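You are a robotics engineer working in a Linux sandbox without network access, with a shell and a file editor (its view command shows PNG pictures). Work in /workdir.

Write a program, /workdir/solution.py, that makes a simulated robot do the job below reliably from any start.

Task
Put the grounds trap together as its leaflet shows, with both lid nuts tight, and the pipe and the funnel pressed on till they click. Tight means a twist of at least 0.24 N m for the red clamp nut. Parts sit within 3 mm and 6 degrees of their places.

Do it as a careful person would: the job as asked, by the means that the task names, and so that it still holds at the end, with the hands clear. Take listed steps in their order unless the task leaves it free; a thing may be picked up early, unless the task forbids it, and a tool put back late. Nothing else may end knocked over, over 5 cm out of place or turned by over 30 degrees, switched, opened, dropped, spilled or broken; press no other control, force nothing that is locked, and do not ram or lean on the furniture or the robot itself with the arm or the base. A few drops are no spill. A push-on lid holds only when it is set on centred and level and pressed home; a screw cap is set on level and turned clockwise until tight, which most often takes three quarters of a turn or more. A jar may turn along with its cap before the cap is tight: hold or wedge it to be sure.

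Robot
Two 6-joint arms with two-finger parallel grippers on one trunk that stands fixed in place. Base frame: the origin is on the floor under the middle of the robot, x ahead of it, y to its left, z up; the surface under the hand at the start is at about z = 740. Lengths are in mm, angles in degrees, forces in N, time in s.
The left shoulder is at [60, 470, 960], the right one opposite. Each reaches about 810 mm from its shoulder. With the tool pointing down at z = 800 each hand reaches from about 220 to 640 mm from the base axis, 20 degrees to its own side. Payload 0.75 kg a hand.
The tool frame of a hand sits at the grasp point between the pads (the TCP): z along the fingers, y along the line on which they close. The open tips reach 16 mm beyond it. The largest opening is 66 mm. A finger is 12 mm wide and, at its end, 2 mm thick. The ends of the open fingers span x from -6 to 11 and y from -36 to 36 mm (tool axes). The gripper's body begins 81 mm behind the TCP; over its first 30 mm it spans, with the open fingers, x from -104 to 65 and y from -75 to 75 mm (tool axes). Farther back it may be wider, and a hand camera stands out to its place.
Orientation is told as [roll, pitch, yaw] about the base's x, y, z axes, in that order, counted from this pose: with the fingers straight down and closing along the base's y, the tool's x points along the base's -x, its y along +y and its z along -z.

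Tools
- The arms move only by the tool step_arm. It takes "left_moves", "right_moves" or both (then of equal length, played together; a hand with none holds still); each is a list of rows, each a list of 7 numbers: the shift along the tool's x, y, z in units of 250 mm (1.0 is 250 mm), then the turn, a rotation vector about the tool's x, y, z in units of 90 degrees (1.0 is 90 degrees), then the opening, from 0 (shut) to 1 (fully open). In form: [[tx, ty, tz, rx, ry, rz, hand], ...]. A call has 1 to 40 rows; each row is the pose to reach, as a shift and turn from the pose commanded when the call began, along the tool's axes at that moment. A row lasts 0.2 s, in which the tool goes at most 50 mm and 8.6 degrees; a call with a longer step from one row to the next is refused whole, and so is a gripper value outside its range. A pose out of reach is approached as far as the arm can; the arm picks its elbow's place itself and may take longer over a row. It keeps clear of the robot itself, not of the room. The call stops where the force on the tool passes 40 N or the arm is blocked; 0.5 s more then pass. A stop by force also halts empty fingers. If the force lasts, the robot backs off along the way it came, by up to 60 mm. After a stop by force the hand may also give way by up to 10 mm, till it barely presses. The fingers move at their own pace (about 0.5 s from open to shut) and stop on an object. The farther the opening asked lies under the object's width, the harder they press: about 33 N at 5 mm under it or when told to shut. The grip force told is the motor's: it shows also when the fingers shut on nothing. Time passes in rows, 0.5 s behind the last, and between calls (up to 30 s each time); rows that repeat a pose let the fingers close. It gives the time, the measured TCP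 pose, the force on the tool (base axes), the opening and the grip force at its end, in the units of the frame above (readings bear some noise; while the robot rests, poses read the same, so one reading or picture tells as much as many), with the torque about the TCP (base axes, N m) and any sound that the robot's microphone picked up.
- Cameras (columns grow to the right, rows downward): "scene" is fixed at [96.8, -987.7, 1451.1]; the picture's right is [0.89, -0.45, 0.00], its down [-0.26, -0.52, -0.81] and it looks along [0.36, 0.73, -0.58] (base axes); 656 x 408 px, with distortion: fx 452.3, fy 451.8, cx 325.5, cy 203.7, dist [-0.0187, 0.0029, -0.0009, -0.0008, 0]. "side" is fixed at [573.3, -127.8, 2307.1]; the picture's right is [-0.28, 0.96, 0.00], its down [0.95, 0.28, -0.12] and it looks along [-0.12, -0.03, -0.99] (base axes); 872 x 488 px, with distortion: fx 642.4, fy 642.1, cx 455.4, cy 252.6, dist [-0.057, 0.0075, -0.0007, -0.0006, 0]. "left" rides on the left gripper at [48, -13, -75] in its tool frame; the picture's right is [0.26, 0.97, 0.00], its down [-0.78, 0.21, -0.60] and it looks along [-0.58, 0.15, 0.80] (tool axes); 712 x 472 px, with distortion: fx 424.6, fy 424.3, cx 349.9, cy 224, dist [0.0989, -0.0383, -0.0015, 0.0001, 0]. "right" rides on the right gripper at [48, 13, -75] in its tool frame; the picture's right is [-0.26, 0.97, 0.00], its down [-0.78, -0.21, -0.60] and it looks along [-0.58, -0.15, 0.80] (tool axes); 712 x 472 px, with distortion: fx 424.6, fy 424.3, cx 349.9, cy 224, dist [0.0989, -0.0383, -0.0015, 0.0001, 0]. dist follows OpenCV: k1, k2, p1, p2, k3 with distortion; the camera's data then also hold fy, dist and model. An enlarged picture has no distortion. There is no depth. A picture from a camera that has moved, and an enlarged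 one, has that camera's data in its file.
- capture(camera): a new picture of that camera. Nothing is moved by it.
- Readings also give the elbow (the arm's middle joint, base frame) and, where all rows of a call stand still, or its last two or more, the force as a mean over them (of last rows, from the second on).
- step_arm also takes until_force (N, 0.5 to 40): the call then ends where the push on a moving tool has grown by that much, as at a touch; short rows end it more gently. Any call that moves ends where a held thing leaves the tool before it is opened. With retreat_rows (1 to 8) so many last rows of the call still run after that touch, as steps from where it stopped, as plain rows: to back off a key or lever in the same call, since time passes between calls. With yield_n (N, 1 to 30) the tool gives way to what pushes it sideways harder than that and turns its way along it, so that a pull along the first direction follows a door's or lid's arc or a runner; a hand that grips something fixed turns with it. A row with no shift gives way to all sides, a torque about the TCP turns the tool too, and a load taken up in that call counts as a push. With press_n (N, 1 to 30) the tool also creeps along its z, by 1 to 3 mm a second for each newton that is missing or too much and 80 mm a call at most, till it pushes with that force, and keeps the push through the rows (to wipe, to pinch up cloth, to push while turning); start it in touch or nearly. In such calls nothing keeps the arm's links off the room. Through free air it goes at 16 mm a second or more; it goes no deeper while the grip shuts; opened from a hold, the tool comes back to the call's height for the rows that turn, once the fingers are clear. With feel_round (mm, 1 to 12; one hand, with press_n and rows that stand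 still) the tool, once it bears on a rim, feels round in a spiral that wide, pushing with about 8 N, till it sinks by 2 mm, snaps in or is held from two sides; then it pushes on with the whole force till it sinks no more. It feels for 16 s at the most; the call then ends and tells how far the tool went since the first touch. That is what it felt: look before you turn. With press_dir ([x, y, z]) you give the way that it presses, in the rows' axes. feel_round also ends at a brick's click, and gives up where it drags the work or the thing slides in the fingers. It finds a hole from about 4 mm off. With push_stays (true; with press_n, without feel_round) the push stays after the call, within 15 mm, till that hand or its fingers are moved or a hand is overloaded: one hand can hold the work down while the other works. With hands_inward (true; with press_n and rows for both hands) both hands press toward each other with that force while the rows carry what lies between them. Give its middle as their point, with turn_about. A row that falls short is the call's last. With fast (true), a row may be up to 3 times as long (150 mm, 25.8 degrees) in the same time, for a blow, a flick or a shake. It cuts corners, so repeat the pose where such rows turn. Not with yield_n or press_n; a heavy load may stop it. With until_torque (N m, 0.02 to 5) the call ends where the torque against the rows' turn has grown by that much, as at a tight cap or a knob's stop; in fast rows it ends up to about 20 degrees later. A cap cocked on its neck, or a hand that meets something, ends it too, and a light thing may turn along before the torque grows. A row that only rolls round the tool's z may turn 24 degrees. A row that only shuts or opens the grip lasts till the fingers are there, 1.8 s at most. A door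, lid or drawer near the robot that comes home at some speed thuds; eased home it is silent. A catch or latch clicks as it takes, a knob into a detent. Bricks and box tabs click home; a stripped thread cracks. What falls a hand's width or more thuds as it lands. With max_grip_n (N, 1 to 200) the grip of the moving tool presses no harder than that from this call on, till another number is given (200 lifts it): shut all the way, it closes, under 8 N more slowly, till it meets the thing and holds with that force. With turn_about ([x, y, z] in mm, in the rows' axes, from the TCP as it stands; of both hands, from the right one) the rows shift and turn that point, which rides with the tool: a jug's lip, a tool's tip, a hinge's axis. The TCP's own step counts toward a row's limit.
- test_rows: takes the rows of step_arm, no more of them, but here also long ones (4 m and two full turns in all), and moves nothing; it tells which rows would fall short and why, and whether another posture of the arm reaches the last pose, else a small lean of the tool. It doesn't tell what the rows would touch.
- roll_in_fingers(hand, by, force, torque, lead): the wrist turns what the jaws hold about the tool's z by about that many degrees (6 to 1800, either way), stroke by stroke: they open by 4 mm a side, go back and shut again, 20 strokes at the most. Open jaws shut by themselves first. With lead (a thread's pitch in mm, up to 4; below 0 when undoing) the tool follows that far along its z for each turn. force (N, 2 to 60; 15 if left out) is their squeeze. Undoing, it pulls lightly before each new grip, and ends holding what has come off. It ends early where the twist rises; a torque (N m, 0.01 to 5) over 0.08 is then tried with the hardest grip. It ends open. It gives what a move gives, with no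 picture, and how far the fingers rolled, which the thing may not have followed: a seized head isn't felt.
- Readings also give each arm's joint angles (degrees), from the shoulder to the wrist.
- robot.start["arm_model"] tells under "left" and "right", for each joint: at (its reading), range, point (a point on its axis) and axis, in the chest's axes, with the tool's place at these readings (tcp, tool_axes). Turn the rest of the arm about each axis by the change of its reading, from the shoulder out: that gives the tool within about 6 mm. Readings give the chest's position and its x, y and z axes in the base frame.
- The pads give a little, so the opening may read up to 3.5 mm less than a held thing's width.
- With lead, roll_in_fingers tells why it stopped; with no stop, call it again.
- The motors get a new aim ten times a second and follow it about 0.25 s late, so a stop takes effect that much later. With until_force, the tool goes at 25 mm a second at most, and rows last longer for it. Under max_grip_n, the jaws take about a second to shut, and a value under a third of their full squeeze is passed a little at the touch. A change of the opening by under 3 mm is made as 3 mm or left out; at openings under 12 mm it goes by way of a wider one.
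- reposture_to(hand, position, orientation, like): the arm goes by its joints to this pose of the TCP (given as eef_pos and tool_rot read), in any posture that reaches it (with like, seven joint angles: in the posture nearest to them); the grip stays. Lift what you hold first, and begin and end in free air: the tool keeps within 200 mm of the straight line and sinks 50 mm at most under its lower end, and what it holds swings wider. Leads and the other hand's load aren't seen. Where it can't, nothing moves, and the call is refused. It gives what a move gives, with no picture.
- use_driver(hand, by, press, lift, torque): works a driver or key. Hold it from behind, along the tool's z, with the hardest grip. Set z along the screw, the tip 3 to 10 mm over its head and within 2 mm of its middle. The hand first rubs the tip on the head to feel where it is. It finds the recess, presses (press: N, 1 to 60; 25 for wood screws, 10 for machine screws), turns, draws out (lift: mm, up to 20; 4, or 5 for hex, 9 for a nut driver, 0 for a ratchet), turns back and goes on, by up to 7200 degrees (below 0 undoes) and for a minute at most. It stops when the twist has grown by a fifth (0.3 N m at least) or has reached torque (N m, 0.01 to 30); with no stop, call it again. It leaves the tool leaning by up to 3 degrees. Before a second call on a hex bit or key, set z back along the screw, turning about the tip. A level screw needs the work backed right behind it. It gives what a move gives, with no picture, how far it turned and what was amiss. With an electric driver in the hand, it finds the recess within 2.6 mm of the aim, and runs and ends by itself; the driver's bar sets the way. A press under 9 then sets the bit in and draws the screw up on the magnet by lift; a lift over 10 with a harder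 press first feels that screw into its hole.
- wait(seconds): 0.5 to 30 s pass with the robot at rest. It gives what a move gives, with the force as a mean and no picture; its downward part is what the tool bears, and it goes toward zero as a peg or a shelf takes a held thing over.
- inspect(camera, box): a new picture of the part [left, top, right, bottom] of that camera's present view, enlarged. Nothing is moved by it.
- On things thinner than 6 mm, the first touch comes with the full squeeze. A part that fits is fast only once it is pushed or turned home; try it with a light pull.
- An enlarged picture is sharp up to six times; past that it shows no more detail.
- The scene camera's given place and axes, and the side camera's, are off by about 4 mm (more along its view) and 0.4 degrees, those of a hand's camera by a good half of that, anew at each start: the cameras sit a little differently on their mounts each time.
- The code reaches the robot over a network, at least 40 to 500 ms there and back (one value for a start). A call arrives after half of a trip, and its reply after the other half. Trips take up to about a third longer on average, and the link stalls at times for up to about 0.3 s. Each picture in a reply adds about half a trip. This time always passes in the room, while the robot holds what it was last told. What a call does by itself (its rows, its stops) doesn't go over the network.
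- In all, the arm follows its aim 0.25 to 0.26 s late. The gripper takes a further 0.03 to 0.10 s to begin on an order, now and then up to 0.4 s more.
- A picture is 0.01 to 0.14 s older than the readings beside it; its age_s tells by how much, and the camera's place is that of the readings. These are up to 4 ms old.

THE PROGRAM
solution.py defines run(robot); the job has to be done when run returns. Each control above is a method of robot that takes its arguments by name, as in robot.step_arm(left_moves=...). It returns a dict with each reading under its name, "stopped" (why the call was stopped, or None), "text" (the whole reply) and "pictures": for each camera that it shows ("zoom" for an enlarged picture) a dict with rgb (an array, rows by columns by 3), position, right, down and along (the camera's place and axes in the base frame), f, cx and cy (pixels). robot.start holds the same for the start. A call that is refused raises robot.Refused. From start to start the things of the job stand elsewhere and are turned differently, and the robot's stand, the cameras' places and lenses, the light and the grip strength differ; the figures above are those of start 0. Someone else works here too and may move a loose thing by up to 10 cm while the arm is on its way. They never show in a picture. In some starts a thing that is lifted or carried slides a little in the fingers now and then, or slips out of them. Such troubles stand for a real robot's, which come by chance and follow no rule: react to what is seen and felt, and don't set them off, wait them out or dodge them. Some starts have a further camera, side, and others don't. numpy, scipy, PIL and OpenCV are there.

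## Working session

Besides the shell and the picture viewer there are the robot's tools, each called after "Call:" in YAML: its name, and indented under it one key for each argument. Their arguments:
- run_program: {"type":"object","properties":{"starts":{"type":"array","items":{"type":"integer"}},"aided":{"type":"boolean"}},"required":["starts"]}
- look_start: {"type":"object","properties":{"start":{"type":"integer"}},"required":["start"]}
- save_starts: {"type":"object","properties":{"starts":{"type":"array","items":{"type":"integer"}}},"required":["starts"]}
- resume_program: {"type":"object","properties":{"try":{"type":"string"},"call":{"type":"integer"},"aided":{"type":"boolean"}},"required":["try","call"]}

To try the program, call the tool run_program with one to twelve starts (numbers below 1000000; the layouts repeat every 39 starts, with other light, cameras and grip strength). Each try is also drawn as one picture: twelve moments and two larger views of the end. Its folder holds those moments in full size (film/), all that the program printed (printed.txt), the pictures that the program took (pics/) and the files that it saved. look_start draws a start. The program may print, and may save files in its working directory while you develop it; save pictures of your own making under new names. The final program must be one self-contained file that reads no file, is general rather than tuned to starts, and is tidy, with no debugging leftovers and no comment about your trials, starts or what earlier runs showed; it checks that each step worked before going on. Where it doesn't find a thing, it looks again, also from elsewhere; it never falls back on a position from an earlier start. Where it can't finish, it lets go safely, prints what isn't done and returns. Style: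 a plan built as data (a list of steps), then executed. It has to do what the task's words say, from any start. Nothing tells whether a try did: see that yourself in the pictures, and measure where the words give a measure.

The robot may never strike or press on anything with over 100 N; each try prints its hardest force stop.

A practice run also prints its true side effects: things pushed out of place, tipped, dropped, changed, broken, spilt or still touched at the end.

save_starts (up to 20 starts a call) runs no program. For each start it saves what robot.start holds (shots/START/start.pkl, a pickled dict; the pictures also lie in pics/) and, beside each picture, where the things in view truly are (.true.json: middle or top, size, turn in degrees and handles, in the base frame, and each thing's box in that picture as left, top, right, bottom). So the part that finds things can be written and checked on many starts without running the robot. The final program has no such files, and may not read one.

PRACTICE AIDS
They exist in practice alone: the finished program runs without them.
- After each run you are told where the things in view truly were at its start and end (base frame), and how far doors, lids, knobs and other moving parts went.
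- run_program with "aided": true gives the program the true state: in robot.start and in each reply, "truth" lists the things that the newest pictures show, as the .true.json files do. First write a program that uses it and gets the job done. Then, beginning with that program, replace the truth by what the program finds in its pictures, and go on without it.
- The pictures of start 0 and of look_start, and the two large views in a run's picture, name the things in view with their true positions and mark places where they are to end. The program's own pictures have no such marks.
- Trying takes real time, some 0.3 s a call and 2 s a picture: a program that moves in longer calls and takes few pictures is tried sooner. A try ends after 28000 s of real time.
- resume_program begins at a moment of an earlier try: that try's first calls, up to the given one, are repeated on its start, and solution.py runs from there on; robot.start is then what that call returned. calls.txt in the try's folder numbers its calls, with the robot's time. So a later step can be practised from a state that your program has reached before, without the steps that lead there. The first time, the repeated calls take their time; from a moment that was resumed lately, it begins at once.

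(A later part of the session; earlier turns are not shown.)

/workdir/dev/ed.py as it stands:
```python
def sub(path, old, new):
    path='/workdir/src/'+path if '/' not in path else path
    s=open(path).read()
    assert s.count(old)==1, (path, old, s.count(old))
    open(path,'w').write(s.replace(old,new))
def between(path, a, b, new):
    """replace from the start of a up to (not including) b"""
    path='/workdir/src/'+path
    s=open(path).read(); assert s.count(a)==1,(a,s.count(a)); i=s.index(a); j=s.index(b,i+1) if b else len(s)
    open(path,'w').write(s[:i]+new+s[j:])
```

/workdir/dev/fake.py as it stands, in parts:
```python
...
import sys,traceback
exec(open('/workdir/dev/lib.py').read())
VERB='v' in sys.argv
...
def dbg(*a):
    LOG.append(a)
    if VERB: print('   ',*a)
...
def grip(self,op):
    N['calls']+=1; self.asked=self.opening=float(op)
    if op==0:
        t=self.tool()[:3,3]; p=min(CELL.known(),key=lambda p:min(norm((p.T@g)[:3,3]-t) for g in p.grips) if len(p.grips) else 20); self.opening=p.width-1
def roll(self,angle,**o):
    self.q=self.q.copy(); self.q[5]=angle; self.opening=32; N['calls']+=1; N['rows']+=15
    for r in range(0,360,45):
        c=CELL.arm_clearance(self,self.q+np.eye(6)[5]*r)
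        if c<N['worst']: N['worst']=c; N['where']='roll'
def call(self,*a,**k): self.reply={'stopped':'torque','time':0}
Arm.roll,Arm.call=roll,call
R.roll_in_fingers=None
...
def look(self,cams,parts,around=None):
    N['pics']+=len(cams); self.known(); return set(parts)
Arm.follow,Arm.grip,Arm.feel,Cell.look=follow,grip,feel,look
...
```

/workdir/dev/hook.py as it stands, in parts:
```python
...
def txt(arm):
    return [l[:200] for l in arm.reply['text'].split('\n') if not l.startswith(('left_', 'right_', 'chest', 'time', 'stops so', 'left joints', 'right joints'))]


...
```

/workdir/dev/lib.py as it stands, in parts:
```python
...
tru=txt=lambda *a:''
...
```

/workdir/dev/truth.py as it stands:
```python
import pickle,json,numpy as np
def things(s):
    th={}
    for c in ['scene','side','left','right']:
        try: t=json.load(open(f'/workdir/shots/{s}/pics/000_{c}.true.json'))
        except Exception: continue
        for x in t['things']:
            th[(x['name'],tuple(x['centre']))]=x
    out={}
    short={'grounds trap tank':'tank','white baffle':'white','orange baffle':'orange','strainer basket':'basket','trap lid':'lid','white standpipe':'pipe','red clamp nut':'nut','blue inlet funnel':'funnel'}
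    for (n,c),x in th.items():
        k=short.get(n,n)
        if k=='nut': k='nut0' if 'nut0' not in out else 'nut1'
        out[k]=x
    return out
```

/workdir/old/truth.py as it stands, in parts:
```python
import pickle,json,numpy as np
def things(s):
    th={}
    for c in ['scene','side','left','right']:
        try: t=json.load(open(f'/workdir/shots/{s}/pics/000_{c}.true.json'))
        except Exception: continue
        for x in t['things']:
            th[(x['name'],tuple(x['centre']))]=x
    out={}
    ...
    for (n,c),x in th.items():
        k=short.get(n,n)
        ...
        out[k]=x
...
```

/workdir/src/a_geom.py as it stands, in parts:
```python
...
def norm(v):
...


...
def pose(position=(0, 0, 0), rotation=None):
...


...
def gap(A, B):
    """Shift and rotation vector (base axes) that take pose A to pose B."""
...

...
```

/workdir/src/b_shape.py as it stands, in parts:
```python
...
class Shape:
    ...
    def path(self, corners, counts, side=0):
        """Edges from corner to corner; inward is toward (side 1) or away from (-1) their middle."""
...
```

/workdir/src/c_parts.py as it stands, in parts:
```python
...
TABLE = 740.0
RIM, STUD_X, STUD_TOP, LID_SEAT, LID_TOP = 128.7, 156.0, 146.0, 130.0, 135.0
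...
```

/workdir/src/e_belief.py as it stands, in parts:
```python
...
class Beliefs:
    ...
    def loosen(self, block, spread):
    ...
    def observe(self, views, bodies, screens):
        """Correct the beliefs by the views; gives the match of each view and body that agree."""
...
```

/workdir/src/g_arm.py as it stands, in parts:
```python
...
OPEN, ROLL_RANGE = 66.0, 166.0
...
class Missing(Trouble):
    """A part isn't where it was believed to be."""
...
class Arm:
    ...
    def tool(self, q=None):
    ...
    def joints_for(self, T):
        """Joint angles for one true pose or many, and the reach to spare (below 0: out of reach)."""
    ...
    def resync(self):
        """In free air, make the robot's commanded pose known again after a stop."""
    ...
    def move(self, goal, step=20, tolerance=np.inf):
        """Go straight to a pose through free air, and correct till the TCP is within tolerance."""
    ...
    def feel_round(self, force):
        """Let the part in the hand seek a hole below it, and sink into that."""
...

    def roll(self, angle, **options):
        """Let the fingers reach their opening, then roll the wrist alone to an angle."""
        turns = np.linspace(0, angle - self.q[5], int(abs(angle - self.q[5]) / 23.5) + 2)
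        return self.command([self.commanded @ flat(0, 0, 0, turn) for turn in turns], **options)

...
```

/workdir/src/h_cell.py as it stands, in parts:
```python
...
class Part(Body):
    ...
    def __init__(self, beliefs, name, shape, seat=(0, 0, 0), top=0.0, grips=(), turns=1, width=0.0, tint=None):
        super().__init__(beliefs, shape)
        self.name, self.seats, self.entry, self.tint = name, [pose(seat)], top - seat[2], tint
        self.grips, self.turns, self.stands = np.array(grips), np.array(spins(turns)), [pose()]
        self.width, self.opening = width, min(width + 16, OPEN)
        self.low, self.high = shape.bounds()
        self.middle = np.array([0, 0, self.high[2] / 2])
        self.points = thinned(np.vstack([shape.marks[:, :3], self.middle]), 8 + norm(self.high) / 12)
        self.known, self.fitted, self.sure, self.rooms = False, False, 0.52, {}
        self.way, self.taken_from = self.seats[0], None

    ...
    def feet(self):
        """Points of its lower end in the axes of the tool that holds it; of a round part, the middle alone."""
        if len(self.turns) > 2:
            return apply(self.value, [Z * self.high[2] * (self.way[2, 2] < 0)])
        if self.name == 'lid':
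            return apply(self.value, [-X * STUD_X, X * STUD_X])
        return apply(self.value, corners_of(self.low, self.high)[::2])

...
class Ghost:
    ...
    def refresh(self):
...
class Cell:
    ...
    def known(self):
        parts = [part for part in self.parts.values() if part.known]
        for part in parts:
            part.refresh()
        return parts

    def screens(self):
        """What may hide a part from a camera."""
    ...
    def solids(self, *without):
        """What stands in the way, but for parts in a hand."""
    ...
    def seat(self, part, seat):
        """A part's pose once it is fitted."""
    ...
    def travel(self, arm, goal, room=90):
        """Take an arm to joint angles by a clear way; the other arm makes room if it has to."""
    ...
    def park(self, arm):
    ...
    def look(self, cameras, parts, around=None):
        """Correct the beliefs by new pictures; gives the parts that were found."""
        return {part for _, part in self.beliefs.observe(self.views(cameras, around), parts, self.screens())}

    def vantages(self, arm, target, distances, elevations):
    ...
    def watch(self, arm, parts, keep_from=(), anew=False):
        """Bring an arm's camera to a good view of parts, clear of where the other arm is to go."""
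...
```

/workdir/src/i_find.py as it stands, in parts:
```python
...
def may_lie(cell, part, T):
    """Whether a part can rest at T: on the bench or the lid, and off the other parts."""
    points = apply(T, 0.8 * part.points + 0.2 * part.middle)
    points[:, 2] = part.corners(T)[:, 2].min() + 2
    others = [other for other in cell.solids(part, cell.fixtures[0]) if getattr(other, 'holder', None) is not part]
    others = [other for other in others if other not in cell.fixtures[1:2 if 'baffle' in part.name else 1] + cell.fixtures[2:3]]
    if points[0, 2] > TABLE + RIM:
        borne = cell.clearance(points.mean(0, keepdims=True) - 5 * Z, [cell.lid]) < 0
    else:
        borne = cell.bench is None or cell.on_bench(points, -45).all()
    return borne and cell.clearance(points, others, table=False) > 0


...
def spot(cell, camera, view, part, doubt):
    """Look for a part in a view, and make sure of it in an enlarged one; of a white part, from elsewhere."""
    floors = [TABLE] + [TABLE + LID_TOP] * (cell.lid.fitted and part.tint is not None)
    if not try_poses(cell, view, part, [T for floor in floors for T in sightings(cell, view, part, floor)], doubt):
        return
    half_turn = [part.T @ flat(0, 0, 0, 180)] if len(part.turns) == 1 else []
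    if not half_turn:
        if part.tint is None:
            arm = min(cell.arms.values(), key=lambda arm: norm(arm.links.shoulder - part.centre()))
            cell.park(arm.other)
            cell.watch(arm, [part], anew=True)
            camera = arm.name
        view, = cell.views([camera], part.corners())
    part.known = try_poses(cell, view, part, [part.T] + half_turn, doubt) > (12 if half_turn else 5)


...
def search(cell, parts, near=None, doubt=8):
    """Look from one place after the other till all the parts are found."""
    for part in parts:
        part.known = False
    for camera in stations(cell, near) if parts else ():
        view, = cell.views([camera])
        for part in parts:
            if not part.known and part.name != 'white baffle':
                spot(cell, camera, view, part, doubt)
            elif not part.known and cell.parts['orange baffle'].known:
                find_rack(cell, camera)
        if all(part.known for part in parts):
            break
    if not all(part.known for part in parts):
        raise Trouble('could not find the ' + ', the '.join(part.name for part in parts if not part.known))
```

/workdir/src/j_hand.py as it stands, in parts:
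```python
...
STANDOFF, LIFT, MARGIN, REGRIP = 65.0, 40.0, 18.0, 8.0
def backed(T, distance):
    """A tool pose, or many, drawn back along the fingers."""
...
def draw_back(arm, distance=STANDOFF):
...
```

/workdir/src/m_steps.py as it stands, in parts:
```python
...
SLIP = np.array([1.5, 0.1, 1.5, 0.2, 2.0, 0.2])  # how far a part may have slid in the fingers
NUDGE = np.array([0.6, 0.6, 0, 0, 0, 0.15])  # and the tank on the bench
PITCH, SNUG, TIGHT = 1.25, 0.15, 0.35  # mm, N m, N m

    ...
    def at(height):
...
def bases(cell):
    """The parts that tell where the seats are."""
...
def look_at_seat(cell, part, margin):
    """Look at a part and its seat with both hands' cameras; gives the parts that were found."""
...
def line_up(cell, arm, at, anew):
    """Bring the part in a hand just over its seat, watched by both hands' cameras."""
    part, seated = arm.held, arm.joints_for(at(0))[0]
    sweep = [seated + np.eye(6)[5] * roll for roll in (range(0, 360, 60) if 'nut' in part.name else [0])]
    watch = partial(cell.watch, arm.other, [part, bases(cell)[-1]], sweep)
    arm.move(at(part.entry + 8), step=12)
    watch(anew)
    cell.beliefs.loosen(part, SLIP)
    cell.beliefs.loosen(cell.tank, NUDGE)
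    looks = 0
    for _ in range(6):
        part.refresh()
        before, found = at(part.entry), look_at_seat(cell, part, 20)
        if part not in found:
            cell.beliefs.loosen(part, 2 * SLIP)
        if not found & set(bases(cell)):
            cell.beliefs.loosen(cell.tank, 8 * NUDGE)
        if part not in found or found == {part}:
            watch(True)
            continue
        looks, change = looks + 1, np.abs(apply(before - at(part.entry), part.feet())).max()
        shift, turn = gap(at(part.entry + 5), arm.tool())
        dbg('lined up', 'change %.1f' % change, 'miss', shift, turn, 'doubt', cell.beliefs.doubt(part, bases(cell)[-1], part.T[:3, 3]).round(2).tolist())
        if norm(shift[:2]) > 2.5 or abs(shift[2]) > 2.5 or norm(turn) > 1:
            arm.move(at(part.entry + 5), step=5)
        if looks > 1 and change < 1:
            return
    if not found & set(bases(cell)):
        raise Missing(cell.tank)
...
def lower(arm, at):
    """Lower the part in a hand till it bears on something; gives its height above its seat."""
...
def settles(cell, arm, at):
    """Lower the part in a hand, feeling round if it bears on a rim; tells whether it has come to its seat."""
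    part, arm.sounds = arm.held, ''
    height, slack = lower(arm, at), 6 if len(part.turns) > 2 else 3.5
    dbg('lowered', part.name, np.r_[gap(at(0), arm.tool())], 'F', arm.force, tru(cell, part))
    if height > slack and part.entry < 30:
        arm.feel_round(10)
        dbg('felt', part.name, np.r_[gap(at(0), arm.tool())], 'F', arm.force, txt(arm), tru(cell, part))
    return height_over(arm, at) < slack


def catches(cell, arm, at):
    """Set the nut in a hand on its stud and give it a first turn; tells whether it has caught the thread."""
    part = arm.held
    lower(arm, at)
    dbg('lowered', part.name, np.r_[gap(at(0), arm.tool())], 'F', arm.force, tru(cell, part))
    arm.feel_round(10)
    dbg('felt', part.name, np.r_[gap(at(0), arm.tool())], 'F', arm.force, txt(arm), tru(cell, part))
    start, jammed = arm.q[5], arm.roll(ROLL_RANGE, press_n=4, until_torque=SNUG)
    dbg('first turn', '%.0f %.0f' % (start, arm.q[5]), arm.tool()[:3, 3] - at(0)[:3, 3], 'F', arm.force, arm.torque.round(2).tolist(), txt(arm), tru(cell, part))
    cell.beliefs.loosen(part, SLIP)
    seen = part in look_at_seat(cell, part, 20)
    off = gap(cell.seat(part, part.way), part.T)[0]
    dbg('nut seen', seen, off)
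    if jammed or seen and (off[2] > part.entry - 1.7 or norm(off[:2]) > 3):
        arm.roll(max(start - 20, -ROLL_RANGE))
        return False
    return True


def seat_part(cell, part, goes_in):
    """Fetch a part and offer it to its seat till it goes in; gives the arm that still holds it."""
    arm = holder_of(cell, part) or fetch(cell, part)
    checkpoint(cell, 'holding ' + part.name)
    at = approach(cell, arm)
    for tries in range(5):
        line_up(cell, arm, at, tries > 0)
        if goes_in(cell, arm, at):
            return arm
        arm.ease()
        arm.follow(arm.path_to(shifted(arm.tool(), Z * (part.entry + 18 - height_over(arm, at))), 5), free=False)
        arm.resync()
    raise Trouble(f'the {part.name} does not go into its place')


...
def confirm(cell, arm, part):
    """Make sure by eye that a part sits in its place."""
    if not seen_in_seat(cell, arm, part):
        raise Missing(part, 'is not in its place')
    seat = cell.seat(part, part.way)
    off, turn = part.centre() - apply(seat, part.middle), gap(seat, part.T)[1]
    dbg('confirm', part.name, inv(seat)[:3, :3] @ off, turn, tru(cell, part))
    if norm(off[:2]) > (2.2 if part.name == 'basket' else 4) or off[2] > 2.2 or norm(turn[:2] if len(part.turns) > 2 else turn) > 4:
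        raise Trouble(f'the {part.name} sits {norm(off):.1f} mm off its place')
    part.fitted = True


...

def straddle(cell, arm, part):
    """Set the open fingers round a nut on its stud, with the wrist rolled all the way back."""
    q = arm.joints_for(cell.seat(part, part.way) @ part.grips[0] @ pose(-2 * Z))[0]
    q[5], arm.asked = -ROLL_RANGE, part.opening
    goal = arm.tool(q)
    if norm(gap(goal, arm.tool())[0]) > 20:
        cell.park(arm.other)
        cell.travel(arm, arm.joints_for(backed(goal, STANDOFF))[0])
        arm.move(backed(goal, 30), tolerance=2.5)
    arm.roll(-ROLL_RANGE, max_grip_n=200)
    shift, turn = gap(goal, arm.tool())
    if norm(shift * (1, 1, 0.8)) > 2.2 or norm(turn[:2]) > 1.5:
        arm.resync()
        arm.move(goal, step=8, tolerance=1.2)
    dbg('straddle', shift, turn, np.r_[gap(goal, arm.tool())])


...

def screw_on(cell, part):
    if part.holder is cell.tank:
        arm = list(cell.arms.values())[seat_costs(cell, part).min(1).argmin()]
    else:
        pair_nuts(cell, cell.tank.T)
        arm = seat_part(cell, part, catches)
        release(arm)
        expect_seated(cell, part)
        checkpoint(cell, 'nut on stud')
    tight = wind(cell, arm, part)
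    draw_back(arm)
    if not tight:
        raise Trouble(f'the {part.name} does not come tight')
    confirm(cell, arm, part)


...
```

```bash
cd /workdir && python3 - <<'E'
import sys; sys.path.insert(0,'/workdir/dev')
from ed import *
sub('h_cell.py','''        """Correct the beliefs by new pictures; gives the parts that were found."""
        return {part for _, part in self.beliefs.observe(self.views(cameras, around), parts, self.screens())}
''','''        """Correct the beliefs by new pictures; gives the parts that were found, each with the cameras that saw it."""
        views = self.views(cameras, around)
        pairs = self.beliefs.observe(views, parts, self.screens())
        return {part: [camera for camera, view in zip(cameras, views) if (view, part) in pairs] for _, part in pairs}
''')
between('m_steps.py','''    cell.beliefs.loosen(part, SLIP)
    cell.beliefs.loosen(cell.tank, NUDGE)''','''        looks, change''','''    cell.beliefs.loosen(part, SLIP * (1 + anew))
    cell.beliefs.loosen(cell.tank, NUDGE * (1 + anew))
    looks = 0
    for _ in range(6):
        part.refresh()
        before, found = at(part.entry), look_at_seat(cell, part, 20)
        seen = part in found and (part.round or arm.other.name in found[part])
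        if not seen:
            cell.beliefs.loosen(part, 2.5 * SLIP)
        if not found.keys() & bases(cell):
            cell.beliefs.loosen(cell.tank, 8 * NUDGE)
        if not seen or len(found) == 1:
            watch(True)
            continue
''')
sub('m_steps.py','''    if not found & set(bases(cell)):
        raise Missing(cell.tank)''','''    if not found.keys() & bases(cell):
        raise Missing(cell.tank)''')
sub('h_cell.py','''        self.width, self.opening = width, min(width + 16, OPEN)
''','''        self.width, self.opening, self.round = width, min(width + 16, OPEN), turns > 2
''')
sub('h_cell.py','''        if len(self.turns) > 2:
''','''        if self.round:
''')
sub('m_steps.py','''6 if len(part.turns) > 2 else 3.5''','''6 if part.round else 3.5''')
sub('m_steps.py','''turn[:2] if len(part.turns) > 2 else turn''','''turn[:2] if part.round else turn''')
between('m_steps.py','def catches','def seat_part','''def on_stud(cell, part):
    """Whether the nut in a hand is seen to be over the end of its stud; None if it isn't seen."""
    cell.beliefs.loosen(part, SLIP)
    if part not in look_at_seat(cell, part, 20):
        return None
    off = gap(cell.seat(part, part.way), part.T)[0]
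    dbg('nut seen', off)
    return bool(off[2] < part.entry - 2.3 and norm(off[:2]) < 3)


def catches(cell, arm, at):
    """Set the nut in a hand on its stud and give it a first turn; tells whether it has caught the thread."""
    part = arm.held
    lower(arm, at)
    dbg('lowered', part.name, np.r_[gap(at(0), arm.tool())], 'F', arm.force, tru(cell, part))
    if not on_stud(cell, part):
        arm.feel_round(10)
        dbg('felt', part.name, np.r_[gap(at(0), arm.tool())], 'F', arm.force, txt(arm), tru(cell, part))
        arm.resync()
        if on_stud(cell, part) is False:
            return False
    start, jammed = arm.q[5], arm.roll(ROLL_RANGE, press_n=4, until_torque=SNUG)
    dbg('first turn', '%.0f %.0f' % (start, arm.q[5]), arm.tool()[:3, 3] - at(0)[:3, 3], 'F', arm.force, arm.torque.round(2).tolist(), txt(arm), tru(cell, part))
    if jammed:
        arm.roll(max(start - 20, -ROLL_RANGE))
    return not jammed


''')
between('m_steps.py','def straddle','def screw_on','''def straddle(cell, arm, part, across=0.0):
    """Set the open fingers round a nut on its stud, so far across the pads, with the wrist rolled all the way back."""
    q = arm.joints_for(cell.seat(part, part.way) @ part.grips[0] @ pose(-2 * Z))[0]
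    q[5], arm.asked = -ROLL_RANGE, part.opening
    goal = arm.tool(q) @ pose(-X * across)
    if not arm.in_step:
        arm.grip(part.opening)
        arm.resync()
    if norm(gap(goal, arm.tool())[0]) > 20:
        cell.park(arm.other)
        cell.travel(arm, arm.joints_for(backed(goal, STANDOFF))[0])
        arm.move(backed(goal, 30), tolerance=2.5)
    arm.roll(-ROLL_RANGE, max_grip_n=200)
    shift, turn = gap(goal, arm.tool())
    if norm(shift * (1, 1, 0.7)) > 2.2 or norm(turn[:2]) > 1.5:
        arm.move(goal, step=8, tolerance=1.2)
    dbg('straddle', shift, turn, np.r_[gap(goal, arm.tool())])


def wind(cell, arm, part):
    """Run a nut down its stud in a light grip, then tighten it slowly in a firm one; tells whether it got tight."""
    snug = False
    for _ in range(14):
        straddle(cell, arm, part, 2 * snug)
        arm.asked = 0
        if snug:
            stopped = arm.roll(arm.q[5] + 45, 1.2, max_grip_n=200, until_torque=TIGHT)
        else:
            stopped = arm.roll(ROLL_RANGE, max_grip_n=9, until_torque=SNUG)
        dbg('stroke', 't%.0f' % arm.reply['time'], '%.0f' % arm.q[5], arm.opening, 'F', arm.force, arm.torque.round(2).tolist(), txt(arm), tru(cell, part))
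        if arm.opening < part.width - 7:
            raise Missing(part, 'is not on its stud')
        twisted = 'torque' in str(stopped)
        if snug and twisted:
            return True
        snug = twisted
    return False


''')
sub('m_steps.py','''    tight = wind(cell, arm, part)
    draw_back(arm)
''','''    tight = wind(cell, arm, part)
    arm.grip(part.opening)
    draw_back(arm)
''')
sub('m_steps.py','''PITCH, SNUG, TIGHT = 1.25, 0.15, 0.35  # mm, N m, N m''','''SNUG, TIGHT = 0.15, 0.35  # twists on a nut, N m''')
sub('g_arm.py','''    def roll(self, angle, **options):
        """Let the fingers reach their opening, then roll the wrist alone to an angle."""
        turns = np.linspace(0, angle - self.q[5], int(abs(angle - self.q[5]) / 23.5) + 2)''','''    def roll(self, angle, step=23.5, **options):
        """Let the fingers reach their opening, then roll the wrist alone to an angle, by a step to a row."""
        turns = np.linspace(0, angle - self.q[5], int(abs(angle - self.q[5]) / step) + 2)''')
between('i_find.py','''    others = [other for other in cell.solids(part, cell.fixtures[0])''','''    if points[0, 2] > TABLE + RIM''','''    others = [other for other in cell.known() if other.name not in (part.name, 'standpipe') and other.holder is not part]
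    others += cell.fixtures[3:] + cell.fixtures[1:2] * ('baffle' not in part.name)
''')
sub('i_find.py','''> (12 if half_turn else 5)''','''> (12 if half_turn else 5 if part.tint else 25)''')
sub('i_find.py','''        if all(part.known for part in parts):
            break''','''        for part in parts:
            part.known = part.known and bool(may_lie(cell, part, part.T))
        if all(part.known for part in parts):
            break''')
sub('/workdir/dev/fake.py','return set(parts)','return {p:list(cams) for p in parts}')
sub('/workdir/dev/fake.py','''def roll(self,angle,**o):''','''def roll(self,angle,step=0,**o):''')
sub('/workdir/dev/fake.py','''N['where']='roll'
''','''N['where']='roll'
    return 'torque' if 'until_torque' in o and 'press_n' not in o else None
''')
E
sed -n '/^def may_lie/,/^def sightings/p' src/i_find.py
export OMP_NUM_THREADS=1; (timeout 280 python3 dev/fake.py 4 v > /tmp/f4.txt 2>&1 &  timeout 280 python3 dev/fake.py 17 v > /tmp/f17.txt 2>&1; wait); cut -c1-220 /tmp/f4.txt | tail -30; cut -c1-220 /tmp/f17.txt | tail -30
```

```text
def may_lie(cell, part, T):
    """Whether a part can rest at T: on the bench or the lid, and off the other parts."""
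    points = apply(T, 0.8 * part.points + 0.2 * part.middle)
    points[:, 2] = part.corners(T)[:, 2].min() + 2
    others = [other for other in cell.known() if other.name not in (part.name, 'standpipe') and other.holder is not part]
    others += cell.fixtures[3:] + cell.fixtures[1:2] * ('baffle' not in part.name)
    if points[0, 2] > TABLE + RIM:
        borne = cell.clearance(points.mean(0, keepdims=True) - 5 * Z, [cell.lid]) < 0
    else:
        borne = cell.bench is None or cell.on_bench(points, -45).all()
    return borne and cell.clearance(points, others, table=False) > 0


def sightings(cell, view, part, floor, count=4):
Traceback (most recent call last):
  File "/workdir/dev/fake.py", line 73, in <module>
    globals()[row[1].__name__](cell,*[cell.parts[row[2]]] if row[2] else [])
    ~~~~~~~~~~~~~~~~~~~~~~~~~~^^^^^^^^^^^^^^^^^^^^^^^^^^^^^^^^^^^^^^^^^^^^^^
  File "/workdir/src/m_steps.py", line 235, in press_on
    arm = seat_part(cell, part, settles)
  File "/workdir/src/m_steps.py", line 163, in seat_part
    arm = holder_of(cell, part) or fetch(cell, part)
                                   ~~~~~^^^^^^^^^^^^
  File "/workdir/src/j_hand.py", line 235, in fetch
    raise Trouble(f'the {part.name} cannot be brought into a good grip')
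sol.Trouble: the standpipe cannot be brought into a good grip
bring the tank within reach 0s
    chart [420. 141.] -95 stay inf best 48.1 goal [400.  87.] -100 (array([338.99,  53.3 ]), '-111')
    stopover standpipe [238.  177.  759.5] None
    stopover first nut [207.   55.  747.7] (array([450. , 485. , 747.7]), array([0., 0., 1.]))
    grasp first nut left 1 15 miss [ 0. -0.  0. -0. -0. -0.] open 32 cost 10.4
    put down False [-0. -0. -2. -0.  0. -0.] F [0.3 0.6 0.2]
    stopover second nut [269.   47.  747.7] (array([ 250. , -190. ,  747.7]), array([0., 0., 1.]))
    grasp second nut right 1 2 miss [-0. -0. -0. -0.  0. -0.] open 32 cost 18.0
    put down False [ 0.  0. -2.  0. -0.  0.] F [ 0.4  1.6 -0.1]
    stopover standpipe [238.  177.  759.5] None
    stopover standpipe [238.  177.  759.5] None
    stopover standpipe [238.  177.  759.5] None
    stopover standpipe [238.  177.  759.5] None
    slid right [139. -42. 112.] [ 0.87 -0.5   0.  ] 28 miss [-0. -0.  0. -0.  0. -0.] F [ 0.4  1.6 -0.1] -1.0
    chart [338.99  53.3 ] -111 stay 39.6 best 41.6 goal [340.  67.] -120 None
press the standpipe on 19s
    stopover standpipe [238.  177.  759.5] None
4 FAIL press the standpipe on: the standpipe cannot be brought into a good grip rows 315 calls 30 pics 4 takes 2 (clear 2) slides 1 arms 99  cpu 20 [339.  53.] -111 maxcost 18
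Traceback (most recent call last):
  File "/workdir/dev/fake.py", line 73, in <module>
    globals()[row[1].__name__](cell,*[cell.parts[row[2]]] if row[2] else [])
    ~~~~~~~~~~~~~~~~~~~~~~~~~~^^^^^^^^^^^^^^^^^^^^^^^^^^^^^^^^^^^^^^^^^^^^^^
  File "/workdir/src/k_tank.py", line 171, in bring_tank
    raise Trouble(f'the {part.name} lies in the way of the tank')
sol.Trouble: the first nut lies in the way of the tank
bring the tank within reach 0s
    chart [443. -53.] -88 stay inf best 72.7 goal [345. -13.] -30 (array([375.17, -73.29]), '-58')
    stopover funnel [246. 154. 765.] (array([260., 200., 765.]), array([0., 0., 1.]))
    grasp funnel left 0 13 miss [ 0. -0.  0. -0. -0. -0.] open 55 cost 4.2
    put down False [-0.  0. -2.  0.  0. -0.] F [ 1.2 -0.5  0.1]
    stopover first nut [ 241.  -100.   747.7] (array([ 250. , -140. ,  747.7]), array([0., 0., 1.]))
    grasp first nut right 0 4 miss [-0. -0.  0. -0.  0. -0.] open 32 cost 6.9
    put down False [-0. -0. -2. -0.  0. -0.] F [-0.5 -0.5 -0.7]
    stopover second nut [315.  -99.  747.7] (array([300. , 285. , 747.7]), array([0., 0., 1.]))
    grasp second nut left 3 11 miss [-0.  0.  0.  0.  0. -0.] open 32 cost 15.5
    put down False [ 0. -0. -2. -0.  0. -0.] F [ 1.2 -0.5  0.1]
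    slid left [-105.  -84.  112.] [ 0. -1.  0.] 28 miss [-0. -0.  0. -0. -0.  0.] F [ 1.2 -0.5  0.1] -1.0
    chart [375.17 -73.29] -58 stay inf best 51.8 goal [300. -13.] -90 (array([309.65, -35.44]), '-94')
    stopover first nut [ 250.  -140.   747.7] None
    stopover first nut [ 250.  -140.   747.7] None
    stopover first nut [ 250.  -140.   747.7] None
    stopover first nut [ 250.  -140.   747.7] None
    stopover first nut [ 250.  -140.   747.7] None
17 FAIL bring the tank within reach: the first nut lies in the way of the tank rows 345 calls 39 pics 5 takes 3 (clear -1) slides 1 arms 99  cpu 15 [375. -73.] -58 maxcost 16
```

```bash
cd /workdir && cat dev/plans.py; export OMP_NUM_THREADS=1; timeout 200 python3 dev/fake.py 16 v 2>&1 | grep -v "^ *File\|^Trace\|~~\|lined\|lowered" | cut -c1-200 | tail; python3 dev/plans.py 4 16 17; python3 - <<'E'
import sys; sys.path.insert(0,'/workdir/dev')
from truth import things
for s in (4,16,17): print(s,{k:(v['centre'][:2],v['yaw']) for k,v in things(s).items()})
E
```

```text
import sys,cv2,numpy as np
ims=[cv2.imread(f'/workdir/v/plan{s}.png') for s in sys.argv[1:]]
while len(ims)%4: ims.append(ims[0]*0)
cv2.imwrite('/workdir/v/a.png',np.vstack([np.hstack(ims[i:i+4]) for i in range(0,len(ims),4)]))
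    confirm white baffle [-0.  0.  0.] [0. 0. 0.] 
slide the orange baffle in 15s
    grasp orange baffle left 0 0 miss [0. 0. 0. 0. 0. 0.] open 11 cost 6.5
    confirm orange baffle [-0. -0.  0.] [0. 0. 0.] 
set the basket in 16s
    grasp basket left 0 0 miss [ 0.  0. -0.  0. -0.  0.] open 11 cost 2.8
    confirm basket [ 0. -0.  0.] [0. 0. 0.] 
put the lid on 17s
    stopover lid [ 703.  -184.   757.9] None
16 FAIL put the lid on: the lid cannot be brought into a good grip rows 714 calls 67 pics 27 takes 5 (clear 0) slides 0 arms 35 watch cpu 17 [478. 276.] 36 maxcost 20
4 {'tank': ([420.0, 141.0], -95.0), 'white': ([420.0, 347.0], -90.0), 'orange': ([420.0, 403.0], -90.0), 'basket': ([303.0, 507.0], 2.0), 'lid': ([350.0, -283.0], -109.0), 'pipe': ([238.0, 177.0], -5.0), 'nut0': ([207.0, 55.0], -50.0), 'nut1': ([269.0, 47.0], -57.0), 'funnel': ([232.0, 356.0], 67.0)}
16 {'tank': ([478.0, 276.0], 36.0), 'white': ([335.0, 330.0], -45.0), 'orange': ([295.0, 370.0], -45.0), 'basket': ([399.0, 500.0], 35.0), 'lid': ([703.0, -184.0], 113.0), 'pipe': ([367.0, 40.0], 48.0), 'nut0': ([440.0, -11.0], -138.0), 'nut1': ([446.0, -94.0], -83.0), 'funnel': ([270.0, 99.0], -165.0)}
17 {'tank': ([443.0, -53.0], -88.0), 'white': ([470.0, 147.0], -90.0), 'orange': ([470.0, 203.0], -90.0), 'basket': ([525.0, 292.0], -93.0), 'lid': ([422.0, -478.0], 74.0), 'pipe': ([338.0, 216.0], -167.0), 'nut0': ([241.0, -100.0], 100.0), 'nut1': ([315.0, -99.0], 165.0), 'funnel': ([246.0, 154.0], -18.0)}
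```

View /workdir/v/a.png

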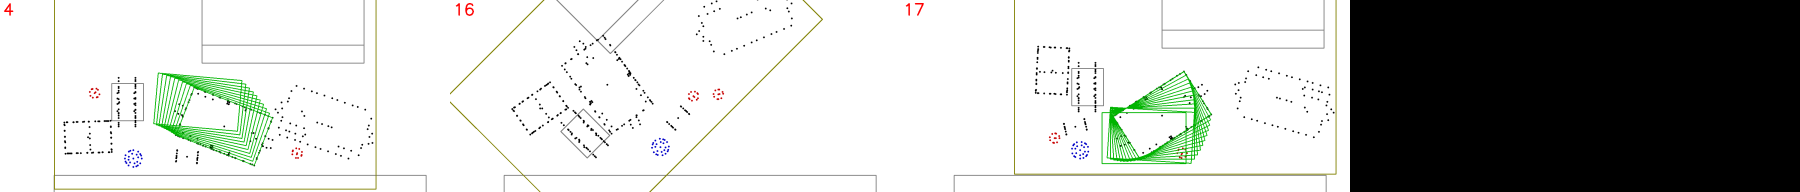

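```bash
cd /workdir && wc -l src/*.py
```

```text
   102 src/a_geom.py
   118 src/b_shape.py
   143 src/c_parts.py
   207 src/d_vision.py
   220 src/e_belief.py
    71 src/f_kin.py
   352 src/g_arm.py
   339 src/h_cell.py
   173 src/i_find.py
   235 src/j_hand.py
   174 src/k_tank.py
   398 src/m_steps.py
  2532 total
```

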